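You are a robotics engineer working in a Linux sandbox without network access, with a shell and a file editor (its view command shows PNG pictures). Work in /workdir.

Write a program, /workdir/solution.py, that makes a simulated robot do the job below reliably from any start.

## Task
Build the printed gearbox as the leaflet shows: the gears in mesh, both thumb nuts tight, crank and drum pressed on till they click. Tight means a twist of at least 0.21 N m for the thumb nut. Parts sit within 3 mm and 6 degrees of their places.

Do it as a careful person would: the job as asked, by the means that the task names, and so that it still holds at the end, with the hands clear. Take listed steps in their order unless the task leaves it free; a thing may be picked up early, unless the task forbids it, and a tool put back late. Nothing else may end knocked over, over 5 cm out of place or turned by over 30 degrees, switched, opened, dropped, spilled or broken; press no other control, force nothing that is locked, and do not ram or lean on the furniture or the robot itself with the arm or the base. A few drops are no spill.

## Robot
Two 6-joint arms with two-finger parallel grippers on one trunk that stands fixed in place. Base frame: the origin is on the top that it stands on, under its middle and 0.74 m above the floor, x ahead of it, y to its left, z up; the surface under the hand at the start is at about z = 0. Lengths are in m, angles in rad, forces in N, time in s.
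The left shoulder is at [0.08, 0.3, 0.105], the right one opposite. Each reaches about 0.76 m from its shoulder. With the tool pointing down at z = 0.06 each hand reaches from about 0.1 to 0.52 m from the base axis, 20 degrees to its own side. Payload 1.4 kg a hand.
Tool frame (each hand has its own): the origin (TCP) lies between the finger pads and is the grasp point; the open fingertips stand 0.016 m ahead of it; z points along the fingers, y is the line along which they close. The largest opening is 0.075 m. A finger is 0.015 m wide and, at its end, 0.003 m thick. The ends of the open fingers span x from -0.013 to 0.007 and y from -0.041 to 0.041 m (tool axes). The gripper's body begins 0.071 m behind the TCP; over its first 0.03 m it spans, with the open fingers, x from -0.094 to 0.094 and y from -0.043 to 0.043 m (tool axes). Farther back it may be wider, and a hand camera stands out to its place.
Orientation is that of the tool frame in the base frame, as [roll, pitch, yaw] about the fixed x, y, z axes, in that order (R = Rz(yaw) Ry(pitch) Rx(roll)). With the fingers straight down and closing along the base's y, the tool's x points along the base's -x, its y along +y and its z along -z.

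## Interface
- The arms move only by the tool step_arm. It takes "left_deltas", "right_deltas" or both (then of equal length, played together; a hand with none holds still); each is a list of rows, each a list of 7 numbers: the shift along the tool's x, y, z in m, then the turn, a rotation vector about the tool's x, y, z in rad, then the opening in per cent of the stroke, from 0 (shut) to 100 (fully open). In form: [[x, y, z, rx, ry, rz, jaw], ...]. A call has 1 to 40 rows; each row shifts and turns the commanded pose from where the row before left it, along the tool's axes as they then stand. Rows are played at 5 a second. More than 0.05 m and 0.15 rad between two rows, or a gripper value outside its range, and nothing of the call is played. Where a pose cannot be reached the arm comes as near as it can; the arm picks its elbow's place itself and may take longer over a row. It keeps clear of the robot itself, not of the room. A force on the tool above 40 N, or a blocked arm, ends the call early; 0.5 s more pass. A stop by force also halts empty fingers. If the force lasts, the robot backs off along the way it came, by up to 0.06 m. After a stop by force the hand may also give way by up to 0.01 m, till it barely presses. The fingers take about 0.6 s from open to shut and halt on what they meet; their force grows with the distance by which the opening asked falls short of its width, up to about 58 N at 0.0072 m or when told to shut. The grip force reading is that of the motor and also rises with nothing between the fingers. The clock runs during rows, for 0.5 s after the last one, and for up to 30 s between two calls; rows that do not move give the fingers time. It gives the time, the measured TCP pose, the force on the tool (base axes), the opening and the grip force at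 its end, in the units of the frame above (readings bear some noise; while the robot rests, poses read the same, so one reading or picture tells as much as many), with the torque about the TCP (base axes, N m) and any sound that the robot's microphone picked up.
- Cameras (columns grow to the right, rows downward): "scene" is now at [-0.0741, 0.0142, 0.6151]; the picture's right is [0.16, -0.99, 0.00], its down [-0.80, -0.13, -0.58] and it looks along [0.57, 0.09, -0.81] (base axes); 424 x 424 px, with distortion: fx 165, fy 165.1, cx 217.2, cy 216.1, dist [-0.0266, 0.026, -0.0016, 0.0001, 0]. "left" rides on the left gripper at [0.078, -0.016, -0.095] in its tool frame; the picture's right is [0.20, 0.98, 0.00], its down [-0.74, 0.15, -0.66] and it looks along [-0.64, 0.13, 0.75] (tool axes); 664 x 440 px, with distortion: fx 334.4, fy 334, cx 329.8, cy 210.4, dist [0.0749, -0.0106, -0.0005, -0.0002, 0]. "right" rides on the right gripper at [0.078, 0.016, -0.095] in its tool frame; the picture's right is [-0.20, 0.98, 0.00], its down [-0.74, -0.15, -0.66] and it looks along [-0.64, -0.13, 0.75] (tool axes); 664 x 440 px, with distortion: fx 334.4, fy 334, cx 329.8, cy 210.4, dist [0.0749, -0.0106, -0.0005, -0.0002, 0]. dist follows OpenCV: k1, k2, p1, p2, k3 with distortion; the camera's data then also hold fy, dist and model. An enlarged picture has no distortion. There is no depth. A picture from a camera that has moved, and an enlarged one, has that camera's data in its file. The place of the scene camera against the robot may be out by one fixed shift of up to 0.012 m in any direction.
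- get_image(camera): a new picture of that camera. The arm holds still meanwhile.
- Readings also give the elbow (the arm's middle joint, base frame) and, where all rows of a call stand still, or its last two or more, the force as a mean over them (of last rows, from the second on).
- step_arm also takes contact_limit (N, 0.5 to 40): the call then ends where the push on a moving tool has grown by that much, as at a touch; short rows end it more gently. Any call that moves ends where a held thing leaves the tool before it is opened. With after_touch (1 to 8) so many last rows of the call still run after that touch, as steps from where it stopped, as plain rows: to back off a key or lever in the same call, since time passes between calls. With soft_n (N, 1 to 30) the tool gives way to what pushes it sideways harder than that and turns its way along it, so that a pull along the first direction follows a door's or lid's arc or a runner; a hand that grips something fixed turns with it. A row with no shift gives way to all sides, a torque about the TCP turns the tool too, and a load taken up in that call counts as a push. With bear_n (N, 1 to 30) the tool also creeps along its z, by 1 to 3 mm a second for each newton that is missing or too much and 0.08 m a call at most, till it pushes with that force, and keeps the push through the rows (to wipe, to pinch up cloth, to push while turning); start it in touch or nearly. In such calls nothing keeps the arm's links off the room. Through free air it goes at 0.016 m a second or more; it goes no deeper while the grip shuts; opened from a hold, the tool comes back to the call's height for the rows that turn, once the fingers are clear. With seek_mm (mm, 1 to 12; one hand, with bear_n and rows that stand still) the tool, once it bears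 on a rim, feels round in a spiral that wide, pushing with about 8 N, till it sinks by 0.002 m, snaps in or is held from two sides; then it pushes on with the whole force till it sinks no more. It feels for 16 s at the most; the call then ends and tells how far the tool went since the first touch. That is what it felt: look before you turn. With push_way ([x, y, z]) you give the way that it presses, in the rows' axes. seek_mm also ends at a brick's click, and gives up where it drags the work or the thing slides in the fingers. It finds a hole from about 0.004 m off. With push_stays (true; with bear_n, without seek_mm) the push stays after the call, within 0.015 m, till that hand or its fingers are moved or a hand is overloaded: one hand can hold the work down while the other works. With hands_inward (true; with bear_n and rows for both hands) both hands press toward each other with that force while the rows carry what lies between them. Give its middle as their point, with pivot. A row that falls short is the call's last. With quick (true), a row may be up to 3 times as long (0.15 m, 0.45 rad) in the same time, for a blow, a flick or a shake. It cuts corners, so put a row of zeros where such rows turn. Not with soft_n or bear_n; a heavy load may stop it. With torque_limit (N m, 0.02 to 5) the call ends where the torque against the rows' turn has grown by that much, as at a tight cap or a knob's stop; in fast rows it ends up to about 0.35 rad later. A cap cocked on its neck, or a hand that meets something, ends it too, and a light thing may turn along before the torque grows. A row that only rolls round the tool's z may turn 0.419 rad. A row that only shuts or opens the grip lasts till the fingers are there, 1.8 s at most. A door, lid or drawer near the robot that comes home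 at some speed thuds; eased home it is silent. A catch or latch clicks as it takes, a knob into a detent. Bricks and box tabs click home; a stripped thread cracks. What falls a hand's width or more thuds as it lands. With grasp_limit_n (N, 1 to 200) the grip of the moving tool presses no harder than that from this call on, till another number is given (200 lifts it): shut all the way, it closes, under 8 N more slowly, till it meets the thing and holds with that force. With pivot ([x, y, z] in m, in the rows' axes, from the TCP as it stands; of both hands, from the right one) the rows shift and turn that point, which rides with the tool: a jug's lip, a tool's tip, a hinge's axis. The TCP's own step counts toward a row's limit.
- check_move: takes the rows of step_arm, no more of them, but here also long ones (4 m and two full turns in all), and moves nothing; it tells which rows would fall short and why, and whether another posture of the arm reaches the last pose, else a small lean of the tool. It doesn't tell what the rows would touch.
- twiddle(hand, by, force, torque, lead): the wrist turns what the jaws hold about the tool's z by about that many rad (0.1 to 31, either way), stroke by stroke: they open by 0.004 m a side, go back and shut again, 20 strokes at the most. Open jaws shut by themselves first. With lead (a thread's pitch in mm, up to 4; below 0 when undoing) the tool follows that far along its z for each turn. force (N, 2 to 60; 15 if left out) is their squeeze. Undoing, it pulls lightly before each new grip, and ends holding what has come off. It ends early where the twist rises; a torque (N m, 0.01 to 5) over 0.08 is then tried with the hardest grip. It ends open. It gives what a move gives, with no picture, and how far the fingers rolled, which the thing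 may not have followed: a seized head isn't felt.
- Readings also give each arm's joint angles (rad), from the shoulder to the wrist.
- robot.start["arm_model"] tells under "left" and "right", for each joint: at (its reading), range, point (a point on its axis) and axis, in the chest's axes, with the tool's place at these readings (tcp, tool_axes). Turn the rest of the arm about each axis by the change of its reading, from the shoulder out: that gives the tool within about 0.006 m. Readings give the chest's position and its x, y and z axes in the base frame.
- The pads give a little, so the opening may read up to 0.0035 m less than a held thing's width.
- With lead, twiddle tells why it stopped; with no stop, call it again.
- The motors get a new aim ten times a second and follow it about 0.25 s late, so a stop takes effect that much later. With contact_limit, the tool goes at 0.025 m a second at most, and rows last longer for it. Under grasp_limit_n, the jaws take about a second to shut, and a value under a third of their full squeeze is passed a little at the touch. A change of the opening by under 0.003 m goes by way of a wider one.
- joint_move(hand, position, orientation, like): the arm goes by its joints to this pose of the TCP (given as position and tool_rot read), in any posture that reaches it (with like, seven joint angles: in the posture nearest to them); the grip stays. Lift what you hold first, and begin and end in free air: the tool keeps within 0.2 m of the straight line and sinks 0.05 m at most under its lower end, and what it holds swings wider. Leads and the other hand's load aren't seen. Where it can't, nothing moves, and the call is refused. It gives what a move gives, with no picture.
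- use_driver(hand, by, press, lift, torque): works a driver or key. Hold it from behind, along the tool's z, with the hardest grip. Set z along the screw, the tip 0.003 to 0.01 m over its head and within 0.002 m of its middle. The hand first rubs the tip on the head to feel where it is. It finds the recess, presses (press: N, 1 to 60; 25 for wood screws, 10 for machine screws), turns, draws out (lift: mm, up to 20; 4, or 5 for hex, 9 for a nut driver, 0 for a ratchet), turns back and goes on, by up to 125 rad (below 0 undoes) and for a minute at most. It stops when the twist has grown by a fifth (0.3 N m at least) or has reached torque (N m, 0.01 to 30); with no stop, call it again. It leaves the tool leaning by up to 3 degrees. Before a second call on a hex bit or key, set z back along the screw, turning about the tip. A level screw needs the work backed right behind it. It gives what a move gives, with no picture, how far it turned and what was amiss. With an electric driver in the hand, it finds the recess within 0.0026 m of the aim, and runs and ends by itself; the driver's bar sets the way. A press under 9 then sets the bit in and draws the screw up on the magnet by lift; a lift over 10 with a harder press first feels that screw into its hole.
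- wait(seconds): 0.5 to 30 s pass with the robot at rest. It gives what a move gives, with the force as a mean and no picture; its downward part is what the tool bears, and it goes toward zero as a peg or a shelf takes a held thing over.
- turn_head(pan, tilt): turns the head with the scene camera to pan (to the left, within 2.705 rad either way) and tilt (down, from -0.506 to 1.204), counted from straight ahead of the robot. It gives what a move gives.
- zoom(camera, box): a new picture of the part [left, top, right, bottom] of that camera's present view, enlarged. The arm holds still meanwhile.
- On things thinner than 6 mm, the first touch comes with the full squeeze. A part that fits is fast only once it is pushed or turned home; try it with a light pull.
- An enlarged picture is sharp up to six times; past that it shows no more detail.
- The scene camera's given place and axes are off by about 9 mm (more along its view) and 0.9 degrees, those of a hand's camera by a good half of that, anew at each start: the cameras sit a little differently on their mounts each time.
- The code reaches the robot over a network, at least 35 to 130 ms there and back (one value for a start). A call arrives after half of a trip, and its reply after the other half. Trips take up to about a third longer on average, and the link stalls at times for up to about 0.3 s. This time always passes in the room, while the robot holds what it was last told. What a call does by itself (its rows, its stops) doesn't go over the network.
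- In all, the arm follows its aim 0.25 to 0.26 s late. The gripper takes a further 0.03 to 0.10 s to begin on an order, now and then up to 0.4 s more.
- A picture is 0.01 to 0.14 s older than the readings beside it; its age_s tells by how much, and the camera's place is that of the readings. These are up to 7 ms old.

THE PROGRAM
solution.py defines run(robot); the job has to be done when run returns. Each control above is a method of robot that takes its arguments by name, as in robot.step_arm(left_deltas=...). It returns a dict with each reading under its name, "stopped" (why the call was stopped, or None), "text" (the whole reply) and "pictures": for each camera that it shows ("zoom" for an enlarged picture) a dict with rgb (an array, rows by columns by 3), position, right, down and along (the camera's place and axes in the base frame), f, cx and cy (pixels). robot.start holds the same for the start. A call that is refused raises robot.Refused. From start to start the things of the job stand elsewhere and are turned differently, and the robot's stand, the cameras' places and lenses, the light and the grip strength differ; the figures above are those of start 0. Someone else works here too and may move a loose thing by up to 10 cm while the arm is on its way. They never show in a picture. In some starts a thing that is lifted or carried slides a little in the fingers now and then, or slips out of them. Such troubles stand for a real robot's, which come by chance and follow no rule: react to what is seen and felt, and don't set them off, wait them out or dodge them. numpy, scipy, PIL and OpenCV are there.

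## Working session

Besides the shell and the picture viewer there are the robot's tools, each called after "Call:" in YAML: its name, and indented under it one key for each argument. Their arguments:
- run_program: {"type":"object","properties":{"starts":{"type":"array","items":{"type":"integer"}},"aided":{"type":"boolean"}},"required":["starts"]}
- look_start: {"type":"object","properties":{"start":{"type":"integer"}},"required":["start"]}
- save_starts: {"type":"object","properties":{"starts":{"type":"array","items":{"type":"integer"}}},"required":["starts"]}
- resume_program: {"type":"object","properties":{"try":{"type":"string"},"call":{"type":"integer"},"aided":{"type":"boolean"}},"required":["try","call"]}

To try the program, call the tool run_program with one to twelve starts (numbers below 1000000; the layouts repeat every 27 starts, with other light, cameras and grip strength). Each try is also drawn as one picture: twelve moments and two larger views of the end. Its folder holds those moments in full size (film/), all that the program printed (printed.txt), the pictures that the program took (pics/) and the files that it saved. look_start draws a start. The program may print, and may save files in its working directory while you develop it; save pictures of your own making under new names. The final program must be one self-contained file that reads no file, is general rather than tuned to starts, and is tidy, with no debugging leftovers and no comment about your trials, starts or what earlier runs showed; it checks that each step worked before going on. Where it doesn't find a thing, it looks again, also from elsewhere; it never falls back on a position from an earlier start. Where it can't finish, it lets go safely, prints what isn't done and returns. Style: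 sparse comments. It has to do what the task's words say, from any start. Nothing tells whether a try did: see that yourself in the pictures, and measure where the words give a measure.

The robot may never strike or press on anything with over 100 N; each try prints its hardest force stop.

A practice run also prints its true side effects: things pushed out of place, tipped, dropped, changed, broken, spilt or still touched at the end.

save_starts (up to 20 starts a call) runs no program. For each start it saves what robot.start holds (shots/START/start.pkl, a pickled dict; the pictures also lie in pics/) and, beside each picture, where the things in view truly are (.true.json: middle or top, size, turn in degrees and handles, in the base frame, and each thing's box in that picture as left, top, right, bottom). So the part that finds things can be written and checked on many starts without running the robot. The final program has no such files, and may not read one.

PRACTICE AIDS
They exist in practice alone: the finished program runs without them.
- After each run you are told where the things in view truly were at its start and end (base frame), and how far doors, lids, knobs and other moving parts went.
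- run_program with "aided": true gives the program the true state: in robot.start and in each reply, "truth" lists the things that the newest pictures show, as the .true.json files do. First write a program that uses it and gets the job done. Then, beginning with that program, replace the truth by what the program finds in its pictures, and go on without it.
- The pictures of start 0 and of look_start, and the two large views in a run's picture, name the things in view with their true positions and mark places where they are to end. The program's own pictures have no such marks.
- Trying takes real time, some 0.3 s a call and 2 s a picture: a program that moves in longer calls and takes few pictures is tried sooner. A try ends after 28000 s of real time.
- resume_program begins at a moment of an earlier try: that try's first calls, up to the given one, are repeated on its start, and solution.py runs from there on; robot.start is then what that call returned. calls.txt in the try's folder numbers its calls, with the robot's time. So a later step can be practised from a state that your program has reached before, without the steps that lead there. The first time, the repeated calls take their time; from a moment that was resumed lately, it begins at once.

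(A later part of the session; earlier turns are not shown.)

```bash
cd /workdir; cat src/g_motion.py src/h_stock.py
```

```text
# How a part is gripped: its width there, the height of the fingertips above its bottom, the offset along its x, and the yaws.
Hold = namedtuple('Hold', 'width height x yaws', defaults=(0., np.arange(0, 360, 12)))
HOLDS = {'long spacer': Hold(16, 8), 'short spacer': Hold(16, 2), 'pillar': Hold(16, 17), 'input pinion': Hold(16, 26),
         'output gear': Hold(16, 12.5), 'double gear': Hold(28.3, 12.5, 0, np.arange(9, 360, 36)), 'thumb nut': Hold(28, 4.5),
         'winding drum': Hold(40, 1.5), 'crank': Hold(22, 2, 0, [0, 150, 165, 180, 195, 210]), 'cover': Hold(56, 1.5, 0, [0, 180])}
# Holds of a steeply tilted hand, which serve only to bring a part out of a tight place.
STEEP_HOLDS = {'crank': Hold(14, 19, 27.7), 'winding drum': Hold(40, 10), 'double gear': Hold(28.3, 12.5, 0, np.arange(9, 360, 12))}
STEEP = 28 * DEG
# Holds on a part that has fallen; their height is that of the middle of the pads.
RESCUE_HOLDS = {'pillar': [Hold(16, 25), Hold(16, 17)], 'long spacer': [Hold(16, 14)], 'short spacer': [Hold(16, 9.5)],
                'winding drum': [Hold(40, 11)], 'thumb nut': [Hold(28, 11)], 'input pinion': [Hold(16, 37), Hold(16, 22)],
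                'output gear': [Hold(54, 9), Hold(16, 21)], 'double gear': [Hold(54, 9), Hold(54, 2), Hold(28.3, 21)],
                'crank': [Hold(14, 24, 27.7), Hold(22, 10)]}
# For a part that is let go: up to which lean it falls upright, up to which on its side, and the leans of its other rests.
FALLS = {'pillar': (13, 180, 90), 'long spacer': (20, 180, 90), 'short spacer': (40, 180, 90), 'winding drum': (50, 103, 90, 180),
         'input pinion': (22, 180, 101), 'crank': (28, 180, 90), 'thumb nut': (58, 103, 90, 180),
         'output gear': (72, 92, 90, 135), 'double gear': (72, 92, 90, 180), 'cover': (10, 10, 0, 0)}
YAWS = np.arange(0, 360, 12) * DEG
TILTS = np.array([0, 8, -10, 16, -20, 24, -32, 32, 37, -38, 42, -44, 48, 55]) * DEG
PAD = np.array([1., 0., 9.])
SALUTE, TUCK, FOLD = np.array([[0, -35, 85, 62, 90, 0], [0, -15, 100, 80, 90, 0], [0, -25, 120, 80, 90, 0]]) * DEG
HIGH = 74.


class Part:
    """astray: it does not stand upright on the table."""

    def __init__(self, kind, T, spot=None, astray=False):
        self.kind, self.T, self.spot, self.astray = kind, T, spot, astray

    @property
    def middle(self):
        return middle_of(self.kind, self.T)

    @property
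    def needs_rescue(self):
        return self.astray and self.kind in RESCUE_HOLDS

    def holds(self, tilt):
        return RESCUE_HOLDS[self.kind] if self.needs_rescue else [hold_of(self.kind, tilt)]

    def opening(self, hold):
        return hold.width + (10 if self.astray else 18)


def hold_of(kind, tilt):
    return (STEEP_HOLDS if abs(tilt) > STEEP else HOLDS).get(kind, HOLDS[kind])


def grasps(kind, tilt):
    """Poses of the tool in the part's frame."""
    hold = hold_of(kind, tilt)
    R = tool_down(np.array(hold.yaws)[:, None] * DEG, tilt)
    return pose((hold.x, 0, hold.height + overhang(tilt)) - R @ PAD, R)


def overhang(tilt):
    """How far the fingertips reach below the middle of the pads."""
    return 7 * np.cos(tilt) + 6 * abs(np.sin(tilt))


def rescue_grasps(part, hold, tilt):
    """Poses of the tool that close square to the axis of a fallen part, and the tool's tilt that would stand it upright in each."""
    shape, axis, R = SHAPES[part.kind], part.T[:3, 2], tool_down(YAWS[:, None], tilt)
    R = R[np.abs(R[:, :, 1] @ axis) < .3]
    R = rot(unit(np.cross(axis, R[:, :, 1])) * np.arcsin(R[:, :, 1] @ axis)[:, None]) @ R
    side = np.where((R[:, :, 2] @ axis > 0) & (part.kind in REVERSIBLE), -1, 1)
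    points = apply(part.T, (hold.x, 0, shape.middle[2])) + np.outer(side * (hold.height - shape.middle[2]), axis)
    floor = underside(part.kind, part.T) + 1.5 + overhang(tilt) + np.abs(R[:, 2, 1]) * (hold.width / 2 + 9)
    points[:, 2] = np.maximum(points[:, 2], floor)
    return pose(points - R @ PAD, R), np.arctan2(-side * (R[:, :, 0] @ axis), -side * (R[:, :, 2] @ axis))


class Mover:
    """Knows where things are, and moves one arm at a time among them."""

    def __init__(self, robot):
        self.robot, self.calibration = robot, Calibration()
        self.head = Head(robot, self.calibration)
        self.arms = [Arm(robot, hand, self.calibration) for hand in ('left', 'right')]
        self.room, self.loose, self.built, self.shunned = None, [], [], []

    @property
    def base(self):
        return self.calibration.base

    def things(self, without=None):
        return [(part.kind, T @ part.T) for parts, T in ((self.loose, np.eye(4)), (self.built, self.base)) for part in parts if part is not without]

    def obstacles(self, arm, without=None):
        other = self.arms[arm is self.arms[0]]
        centres, radii = other.balls(SALUTE * (0, 1, 1, 1, 1, 1), 75)
        blocks = [block(pose(c), 0, 0, r + 5, c[2] + r, c[2] - r) for c, r in zip(centres, radii - 8) if r > 12]
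        blocks += [block(flat(*other.chain.foot), 0, 0, 57, 125), *BODY, *self.room.walls, *blocks_of('base', self.base)]
        for part in self.built:
            blocks += blocks_of(part.kind, self.base @ part.T) * (part is not without)
        for part in self.loose:
            blocks += blocks_of(part.kind, part.T, 2) * (part is not without)
        return blocks

    @staticmethod
    def leeway(arm, q, blocks, gap=None):
        centres, radii = arm.balls(q, gap)
        hand = len(radii) - sum(map(len, arm.limbs))
        turret = clearance([block(flat(*arm.chain.foot), 0, 0, 58, 125)], centres[..., :hand, :], radii[:hand])
        M = arm.chain.links(q)[1]
        X = (centres[..., :hand, :] - M[..., None, :3, 3]) @ M[..., :3, :3] - arm.chain.points[1]
        upper_arm = np.linalg.norm(np.maximum(np.abs(X - (0, 0, 140)) - (20, 20, 120), 0), axis=-1) - 10 - radii[:hand]
        return np.min([clearance(blocks, centres, radii), turret, upper_arm.min(-1), (centres[..., 2] - radii)[..., radii > 1.5].min(-1) - 7], 0)

    def costs(self, arm, ways, blocks, gap):
        """How awkward each way (a few poses of the tool) is; infinite where it cannot be gone."""
        q = arm.chain.solve(ways)
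        margin, cost = arm.margin(q).min(1), np.full(len(q), np.inf)
        ok = margin > .025
        if ok.any():
            leeway = np.maximum(self.leeway(arm, q[ok], blocks, gap).min(1), -5)
            cost[ok] = np.where(leeway > -4.5, 8 * np.exp(-leeway / 3) + np.exp(-leeway / 15), np.inf)
            cost[ok] += 3 * np.exp(-margin[ok] / .06) + .08 * q[ok, 0, 5] ** 2 + 2 * (q[ok, 0, 4] - np.pi / 2) ** 2
        return cost + self.aversion(arm, ways[:, 0])

    def aversion(self, arm, poses):
        """A cost for being near a pose from which something has failed."""
        apart = [np.linalg.norm((poses - T)[:, :3] * (1, 1, 1, 1 / 80), axis=(1, 2)) for culprit, T in self.shunned if culprit is arm]
        return sum(4 * np.exp(-(a / .35) ** 2) for a in apart)

    def persist(self, attempt, *arguments, patience=80):
        """Repeats an attempt till it gives something other than False."""
        reason = 'it cannot be brought there'
        while patience > 0:
            try:
                if attempt(*arguments) is not False:
                    return
                patience -= 8
            except (Trouble, self.robot.Refused, ValueError, cv2.error) as trouble:
                reason, patience = trouble, patience - (1 if isinstance(trouble, NoWay) else 6)
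                if not isinstance(trouble, NoWay):
                    print(f'Setback: {trouble}.')
                log('TROUBLE', repr(trouble), '' if isinstance(trouble, Trouble) else traceback.format_exc())  #DEV
        raise Trouble(reason)

    @contextmanager
    def trying(self, arm, T):
        try:
            yield
        except Trouble:
            self.shunned.append((arm, T))
            raise

    @staticmethod
    def in_view(arm, poses, points):
        """Which points the hand's camera has before it, clear of the fingers, from each pose."""
        cameras = poses @ arm.eye
        X = (points - cameras[..., None, :3, 3]) @ cameras[..., :3, :3]
        return (np.abs(X[..., 0]) < .9 * X[..., 2]) & (X[..., 1] > -.58 * X[..., 2]) & (X[..., 1] < .25 * X[..., 2]) & (X[..., 2] < 420)

    def view_of_base(self, arm, poses):
        return self.in_view(arm, poses, apply(self.base, box(np.linspace(-125, 125, 7), (-45, 0, 45), [12]))).mean(-1)

    @staticmethod
    def lowest(arm, q):
        centres, radii = arm.balls(q)
        return (centres[..., 2] - radii).min(-1)

    def rise(self, arm, q, blocks):
        """Joint angles from q up to where the hand passes over everything on the table."""
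        T, lack = arm.chain.forward(q), HIGH - self.lowest(arm, q)
        if lack < 1:
            return q[None]
        out, best = np.r_[unit(T[:2, 3] - arm.chain.foot), 0], (-np.inf, q[None])
        for tilt, back in ((0, 0), (8, 0), (16, 0), (0, 30), (8, 30), (25, 10), (16, 50), (-10, 0), (0, -30), (-15, -30)):
            top = pose(T[:3, 3] + lack * UP - back * out, rot(np.cross(out, UP) * tilt * DEG) @ T[:3, :3])
            if arm.margin(arm.chain.solve(top)) > 0:
                path = arm.chain.solve(between(T, shifted(top, UP * (HIGH - self.lowest(arm, arm.chain.solve(top)))), 6))
                if arm.margin(path[1:]).min() > .02:
                    leeway = self.leeway(arm, path, blocks)
                    if leeway.min() > min(leeway[0] - .5, 12):
                        return path
                    best = max(best, (leeway[1:].min(), path), key=lambda b: b[0])
        return best[1]

    def travel(self, arm, goal, then=()):
        """Takes the hand over everything to a pose or to joint angles, if it can go on from there to the
        poses in then. The other arm makes way first."""
        other = self.arms[arm is self.arms[0]]
        if goal is not SALUTE and np.abs(other.q - SALUTE).max() > .25:
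            self.travel(other, SALUTE)
        arm.regain()
        blocks = self.obstacles(arm)
        up, down = (self.rise(arm, q, blocks) for q in (arm.q, arm.chain.solve(goal) if goal.ndim == 2 else goal))
        a, b = up[-1], down[-1]
        tucked, folded = ([np.r_[q[0], posture[1:5], q[5]] for q in (a, b)] for posture in (TUCK, FOLD))
        routes, arrival = [], [*down[::-1][1:], *map(arm.chain.solve, then)]
        for stops in ([], self.rise(arm, (a + b) / 2, blocks)[-1:], tucked[:1], tucked[1:], tucked, [TUCK], [tucked[0], TUCK, tucked[1]], folded):
            stops = [a, *stops, b]
            path = np.vstack([np.linspace(p, q, 14) for p, q in zip(stops, stops[1:])])
            leeway = np.minimum(self.leeway(arm, path, blocks), 2 * (self.lowest(arm, path) - min(HIGH, *self.lowest(arm, path[[0, -1]])) + 15))
            if leeway.min() > min(leeway[0] - 2, -3):
                routes.append((max(min(leeway[0] - 2, leeway[-1] - 2, 15) - leeway.min(), 0), stops, path[::len(path) // 20 + 1]))
        for _, stops, samples in sorted(routes, key=lambda route: route[0]):
            barred = self.barred(arm, [*up[1:], *samples, b, *arrival])
            if not barred:
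                log('  travel', arm.name, 'stops', len(stops), 'lack', float(_))  #DEV
                tight = self.leeway(arm, np.vstack([samples, down]), BODY + self.room.walls).min() < 15
                return arm.follow(np.vstack([up[1:-1], stops, down[::-1][1:]]), *(13, .05) * int(tight))
            if barred <= len(arrival) + 1:
                break
        else:
            self.back_out(arm, blocks)
        raise NoWay('there is no free way')

    def back_out(self, arm, blocks):
        """Takes a hand that is hemmed in a short way to where it has more room."""
        ways = shifted(arm.T, box((-35, 0, 35), (-35, 0, 35), (0, 20))[:, None] * [[.5], [1]])
        costs = self.costs(arm, ways, blocks, None)
        for way in ways[costs.argsort()[:np.sum(costs < 15)]]:
            if not self.barred(arm, arm.chain.solve(way)):
                log('  back out', way[1, :3, 3] - arm.T[:3, 3])  #DEV
                return arm.line(*way, speed=13)

    def barred(self, arm, path):
        """How many of the last joint angles of a path the robot's own body keeps the arm from."""
        rows = arm.rows(arm.chain.forward(np.array([q - arm.error(q) for q in path[-40:]])))[0]
        try:
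            text = self.robot.check_move(**{arm.name + '_deltas': rows})['text']
        except self.robot.Refused as refusal:
            log('  check refused', refusal)  #DEV
            return 0
        if 'every row' not in text: log('  check', len(rows), text[:200])  #DEV
        first = re.search(r'row (\d+): the arm would meet', text)
        return len(rows) + 1 - int(first[1]) if first else 0


# The leaflet's order: the part, its pin or post, and the height of its seat (for a nut, where its thread takes).
Step = namedtuple('Step', 'kind spot height')
STEPS = [Step(*step) for step in (
    ('long spacer', 'D', 12), ('short spacer', 'C', 12), ('input pinion', 'A', 12), ('double gear', 'B', 12),
    ('double gear', 'C', 23), ('short spacer', 'B', 34), ('output gear', 'D', 34), *[('pillar', post, 12) for post in POSTS],
    ('cover', 'posts', 46), ('thumb nut', 'threaded 1', 61), ('thumb nut', 'threaded 2', 61), ('crank', 'A', 58), ('winding drum', 'D', 58))]
TILES = [(300, 130), (60, 130), (540, 130), (300, -190), (300, 450), (60, -190), (60, 450), (540, -190), (540, 450)]


def shade(kind):
    """A rough solid of a part that only hides what lies behind it."""
    if kind == 'cover':
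        return SHAPES[kind].solids
    return [(rod(r + .7, 0, top + .5, x=x, n=14), COLOUR[kind], None) for x, r, top in COLUMNS[kind]]


class Surveyor(Mover):
    """Finds the base and the loose parts."""

    def __init__(self, robot):
        super().__init__(robot)
        self.stale, self.accident, self.barren, self.facing = False, None, [], {}

    def scan(self):
        views = [self.head.look()] + [self.head.look((*tile, 0), 215) for tile in TILES]
        for arm in self.arms:
            centres, radii = arm.balls(arm.q, 75)
            for view in views:
                view.hide_balls(centres, radii * .9 + 3)
        return views

    def spot_base(self, views):
        for view in views[1:]:
            fit = find_base(view, self.room.allowed)
            if fit:
                self.calibration.set_base(fit.T)
                self.head.learn(view, fit)
                log('base from afar', pz(self.base), truth('base'))  #DEV
                return
        raise Trouble('the base is not to be seen')

    def begin(self):
        for arm in self.arms:
            if self.room:
                self.travel(arm, SALUTE)
            else:
                arm.follow([TUCK, SALUTE])
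        views = self.scan()
        self.room = Room(views)
        self.spot_base(views)
        sights = 0
        for arm, outlook in product(self.arms[::-1], ((175, 0, 0), (125, -50, .9), (115, 50, -.9))):
            with suppress(Trouble):
                self.persist(self.overlook, arm, *outlook, patience=18)
< truncated lines 290-304 >
...UTE)
        views = self.scan()
        if self.calibration.cover[-1, -1] > 25:
            self.spot_base(views)
        before = self.loose
        self.loose = [part for part in before if not any(view.usable(view.pixel(part.middle)) for view in views)]
        self.accident = self.base[:3, 3] if self.accident is None else self.accident
        self.take_stock(views[1:], before)
        self.stale = False
        self.search()

    def missing(self):
        kinds = [step.kind for step in STEPS]
        for part in self.built + self.loose + [arm.held for arm in self.arms if arm.held]:
            kinds.remove(part.kind)
        return kinds

    def beside_base(self, points):
        on_base = (np.abs(apply(inv(self.base), points)[:, :2]) < (125, 45)).all(1)
        on_feet = (np.abs(np.abs(points[:, :2]) - (60, 300)) < (30, 90)).all(1)
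        return self.room.allowed(points) & ~on_base & ~on_feet

    def take_stock(self, views, before=()):
        """Notes the upright parts in the views. After an accident, whatever is new is inspected from near by."""
        known, leads = [(2, part.kind, part.T) for part in self.loose], []
        sights = [sight for view in views for sight in find_parts(view, sorted(set(self.missing())), self.beside_base)]
        for quality, kind, T in distinct(known + sights)[len(known):]:
            part = Part(kind, T)
            same = [old for old in before if old.kind == kind and np.hypot(*(old.middle - part.middle)[:2]) < 12]
            if kind in self.missing() and (same or self.accident is None):
                self.loose.append(same[0] if same else part)
                log('  stock', kind, quality, pz(T), truth(kind, middle_of(kind, T))) if not same else 0  #DEV
            else:
                leads.append((-quality, kind, part.middle))
        if self.accident is not None:
            plate = apply(self.base, box(np.arange(-112, 113, 28), (-28, 0, 28), [12]))
            for kind, view in product(sorted(set(self.missing()) - {'cover'}), views):
                leads += [(unlike, kind, point) for unlike, point in self.strays(view, kind, view.ground(view.size / 2, 15), plate)]
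            leads.append((0, 'cover', self.accident))
            odds = lambda lead: lead[0] + np.linalg.norm(lead[2] - self.accident) / 200 + self.fruitless(*lead[1:])
            tried = []
            for _, kind, point in sorted(leads, key=odds):
                fresh = all(np.linalg.norm(point - other) > 22 for other in tried + [part.middle for part in self.loose if part.kind == kind])
                if kind in self.missing() and fresh and len(tried) < 4 and self.fruitless(kind, point) < 3:
                    tried.append(point)
                    with suppress(Trouble):
                        self.barren.append((kind, point))
                        self.inspect_cover(point) if kind == 'cover' else self.inspect(kind, point)

    def fruitless(self, kind, point):
        return sum(other == kind and np.linalg.norm(point - place) < 22 for other, place in self.barren)

    def sifted(self, view, kind, without=None):
        """The view without the robot and the known things that have this part's colour."""
        view, colour, scale = view.fork(), COLOUR[kind], view.scale(view.ground(view.size / 2))
        for other, T in self.things(without):
            if COLOUR[other] == colour:
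                view.hide(SHAPES[other].hulls, T, (2.5 if T[2, 3] > 6 else 6) * view.scale(T[:3, 3]))
        view.hide([corners for corners, hue in LABELS if hue == colour], self.base, 1.5 * scale)
        if colour in ('white', 'black'):
            view.hide(SHAPES['base'].hulls[1:], self.base, 1.5 * scale)
            view.hide(BODY_HULLS, np.eye(4), 14 * scale)
            for arm in self.arms:
                view.hide_balls(*arm.links())
        return view

    def strays(self, view, kind, point, likely):
        """Spots that nothing known accounts for, as far away as point: how unlike this part each is, and its place."""
        view, found = self.sifted(view, kind), []
        if COLOUR[kind] == 'white':
            # Before anything pale only its edges tell; they are looked for at the likely points.
            found = outlines(view, kind, likely)
            plates = np.zeros_like(view.blind)
            for other, T in [('base', self.base)] + self.things():
                view.paint(plates, SHAPES[other].hulls, T, int(COLOUR[other] == 'grey'))
            view.blind |= cv2.dilate(plates, np.ones((int(4 * view.scale(point)) | 1,) * 2))
        found += patches(view, kind, point)
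        return [(unlike, X) for unlike, X in found if unlike < 1.7 and self.room.allowed(X[None])[0] and clearance(BODY, X[None], 0) > -10]

    def vantage(self, arm, point, distances, rays):
        """The cost and the pose of a steep, clear view of a point, from another side than along rays."""
        R = np.concatenate([tool_down(YAWS[:, None], tilt) for tilt in (-.5, -.25, 0, .25, .5)] * len(distances))
        distance, ray = np.repeat(distances, len(R) // len(distances)), R @ arm.eye[:3, :3] @ unit(np.array([0, -.25, 1]))
        poses, blocks = pose(point - ray * distance[:, None] - R @ arm.eye[:3, 3], R), self.obstacles(arm)
        cost = self.costs(arm, shifted(poses, UP * np.array([0, -18])[:, None, None]).swapaxes(0, 1), blocks, 75)
        cost += distance / 150 + 3 * (1 + ray[:, 2])
        cost += 2. * (clearance(blocks, point - ray[:, None] * np.arange(25, 80, 10)[:, None], 6) < 0)
        cost += sum(5 * np.exp(-(np.linalg.norm(ray - other, axis=1) / .45) ** 2) for other in rays)
        return cost.min(), arm, poses[cost.argmin()]

    def go_and_see(self, arms, *sight):
        """Takes one of the arms to a vantage where it has not been yet; gives that arm."""
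        cost, arm, T = min((self.vantage(arm, *sight) for arm in arms), key=lambda choice: choice[0])
        if cost == np.inf:
            raise NoWay('the place is out of sight')
        self.shunned.append((arm, T))
        arm.opening = 75
        self.travel(arm, T)
        return arm

    def inspect(self, kind, point):
        """Looks from two sides at what lies near a point, and takes it into stock if it is such a part."""
        log('INSPECT', kind, point, truth(kind, point))  #DEV
        views, rays, arms = [], [], self.arms
        weight, pull = .02 * np.eye(3), .02 * point
        for _ in range(2):
            arms = [arm := self.go_and_see(arms, point, (165, 210, 270), rays)]
            view = arm.look(point, SHAPES[kind].radius + 45)
            found = self.strays(view, kind, point, point + box((-26, 0, 26), (-26, 0, 26), [-min(point[2], 14)]))
            snap('wide_' + kind, self.sifted(view, kind))  #DEV
            log('  patches', [(round(float(u), 1), X - point) for u, X in found])  #DEV
            if not found:
                raise Trouble(f'there is no {kind}')
            rays.append(unit(min(found, key=lambda patch: patch[0] + np.linalg.norm(patch[1] - point) / 20)[1] - view.camera[:3, 3]))
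            across = np.eye(3) - np.outer(rays[-1], rays[-1])
            weight, pull = weight + across, pull + across @ view.camera[:3, 3]
            point = np.linalg.solve(weight, pull)
            views.append(self.sifted(arm.look(point, SHAPES[kind].radius + 20), kind))
        if DEV.get('collect'): keep('inspect', (kind, point, [(v.rgb, v.f, v.centre, v.camera, v.blind, arm.table, v.maps.get('white')) for v in views], [t for t in DEV['truth'] if t['name'] == kind]))  #DEV
        quality, T = any_pose(views, kind, point)
        middle, things = middle_of(kind, T), [b for thing in [('base', self.base)] + self.things() for b in blocks_of(*thing)]
        rests = -10 < underside(kind, T) < 10 or -5 < clearance(things, middle[None], 0) < SHAPES[kind].radius + 5
        new = all(np.linalg.norm(middle - part.middle) > 15 for part in self.loose)
        if rests and new and quality > (.5 if COLOUR[kind] == 'white' else .35):
            self.recover(kind, right_way_up(kind, T, self.facing.get(kind, UP) + UP / 3))

    def inspect_cover(self, point):
        view = self.go_and_see(self.arms, point, (290, 330), []).look()
        beside = view.fork()
        beside.hide(SHAPES['base'].hulls, self.base, 6)
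        if DEV.get('collect'): keep('cover', ('cover', point, [(v.rgb, v.f, v.centre, v.camera, v.blind, self.arms[0].table * 0 + v.table, None) for v in (view, beside)], self.base))  #DEV
        fit = find_cover(view, beside, point, self.base)
        snap('cover', view, fit); log('  COVER', fit.share, fit.support, fit.merit, pz(fit.T), truth('cover', middle_of('cover', fit.T)))  #DEV
        if fit.share > .5 and fit.support > .2:
            self.recover('cover', fit.T)

    def recover(self, kind, T):
        astray = lean_of(T) > (2 if kind == 'cover' else 7) * DEG or T[2, 3] > 6
        self.loose.append(Part(kind, T if astray else upright(T), astray=astray))
        self.barren.pop()

    def search(self):
        """Looks with the hands' cameras for what is missing, first where the scene camera does not see."""
        cells = self.room.cells(20)
        need = np.where(self.room.seen[self.room.cell(cells)], 1., 8.)
        if self.accident is not None:
            need *= 1 + 20 * np.exp(-np.linalg.norm(cells - self.accident, axis=1) / 80)
        for _ in range(10 if self.accident is None else 6):
            if not self.missing():
                return
            log('search for', self.missing())  #DEV
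            choices = []
            for arm in self.arms:
                poses = np.array([pose((*arm.chain.foot, 115) + rot(UP * bearing) @ (radius, 0, 0), tool_down(bearing + yaw, tilt))
                                  for bearing in np.arange(-135, 181, 22.5) * DEG for radius in (130, 200, 280, 350) for yaw in (-1.5, 0, 1.5) for tilt in (0, .3)])
                poses = poses[self.costs(arm, poses[:, None], self.obstacles(arm), None) < 1.5]
                choices += [(covered @ need, arm, T, covered) for T, covered in zip(poses, self.in_view(arm, poses, cells))]
            _, arm, T, covered = max(choices, key=lambda choice: choice[0])
            need[covered] *= .1
            with suppress(Trouble):
                self.travel(arm, T)
                view = arm.look()
                view.hide_balls(*arm.links())
                snap('search', view)  #DEV
                self.take_stock([view])

    def overlook(self, arm, height, along, roll):
        """Takes the hand to where its camera has the base before it; gives the base's pose as seen from there."""
        offsets = box(np.arange(-240, 241, 40), np.arange(-275, 276, 55), [0])
        places = apply(self.base, offsets[np.argsort(np.linalg.norm(offsets, axis=1))] + (along, 0, height))
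        poses = pose(places[:, None], np.concatenate([tool_down(YAWS[:, None], tilt) for tilt in (0, .25, .5)])).reshape(-1, 4, 4)
        poses = poses[arm.margin(arm.chain.solve(poses)) > .12][:1200]
        if not len(poses):
            raise NoWay('the base is out of reach')
        q = arm.chain.solve(poses)
        cost = np.exp((min(height - 100, 50) - self.leeway(arm, q, self.obstacles(arm))) / 10) * .3 - 2 * self.view_of_base(arm, poses)
        cost += (q[:, 5] - roll) ** 2 + 1.5 * (1 + poses[:, 2, 2]) + np.linalg.norm(poses[:, :3, 3] - apply(self.base, (along, 0, height)), axis=1) / 150
        cost += 4. * ~self.in_view(arm, poses, apply(self.base, [(along, 0, 40)]))[:, 0]
        T = poses[(cost + self.aversion(arm, poses)).argmin()]
        with self.trying(arm, T):
            self.travel(arm, T)
            view = arm.look()
            if height > 150:
                arm.find_fingers(view)
            return self.sight_base(arm, view)

    def sight_base(self, arm, view):
        """The base's pose as this view shows it."""
        on_top = [(apply(part.T, v), *rest) for part in self.built for v, *rest in shade(part.kind)]
        shape = Shape(SHAPES['base'].solids + on_top, BASE_LINES)
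        for part in self.loose:
            view.hide([v for v, *_ in shade(part.kind)], part.T, 4)
        if arm.held:
            view.hide(SHAPES[arm.held.kind].hulls, arm.T @ arm.held.T, 4)
        self.calibration.loosen_base(.05, .15)
        for _ in range(2):
            sigma = 1.5 * arm.doubt(self.base, True) + (.3, .3, .3, 1, 1, 1)
            fit = fit_plate(view, shape, self.base, sigma)
            log('  base', arm.name, 'sigma', sigma, 'share', fit.share, 'support', fit.support, 'n', int(fit.count), 'miss', twist(inv(self.base) @ fit.T) / np.repeat([DEG, 1], 3))  #DEV
            snap('base', view, fit)  #DEV
            if fit.share > .45 and fit.support > .25 and fit.count > 50:
                return arm.learn(view, fit)
            self.calibration.loosen_base(3, 10)
        self.stale = True
        raise Trouble('the base is not where it was')

    def sight_part(self, arm, part):
        """Finds a loose part from close by; tells how far from its known place it was."""
        kind, before = part.kind, part.T
        for guess in [before] + [None] * (not part.astray):
            if guess is None:
                others = [(2, other.kind, other.T) for other in self.loose if other is not part]
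                sights = distinct(others + find_parts(arm.look(), [kind], self.beside_base))[len(others):]
                if not sights:
                    break
                guess = sights[0][2]
            view = arm.look(middle_of(kind, guess), SHAPES[kind].radius + 28)
            view = self.sifted(view, kind, part) if part.astray and kind != 'cover' else view
            score, fit = find_again(view, kind, guess, *((3.5, 5) if part.astray else (1.2, 2.5)))
            if fit.share < .6:
                # An arm that is stretched out may be far from the height that it reads.
                rival = find_again(view, kind, guess, 3.5, 11)
                log('  rival', fit.share, rival[1].share, pz(fit.T), pz(rival[1].T))  #DEV
                score, fit = rival if rival[1].share > fit.share + .12 else (score, fit)
            snap(kind, view, fit)  #DEV
            log('  sight', kind, 'score', float(score), 'share', fit.share, 'moved', fit.T[:3, 3] - part.T[:3, 3], pz(fit.T), truth(kind, middle_of(kind, fit.T)))  #DEV
            if score > .35 and fit.share > (.4 if score > .7 or part.astray else .55) and (part.astray or lean_of(fit.T) < 10 * DEG):
                place = (before if np.linalg.norm((fit.T - before)[:3, 3]) < 25 else fit.T)[:3, 3]
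                part.T = fit.T if part.astray else upright(arm.learn(view, fit, place))
                return np.linalg.norm(part.middle - middle_of(kind, before))
        self.mislay(part, self.loose)
        raise Trouble(f'the {kind} is not where it was')

    def mislay(self, part, parts):
        parts.remove(part)
        self.stale, self.accident = True, part.middle if parts is self.loose else apply(self.base, part.middle)
```

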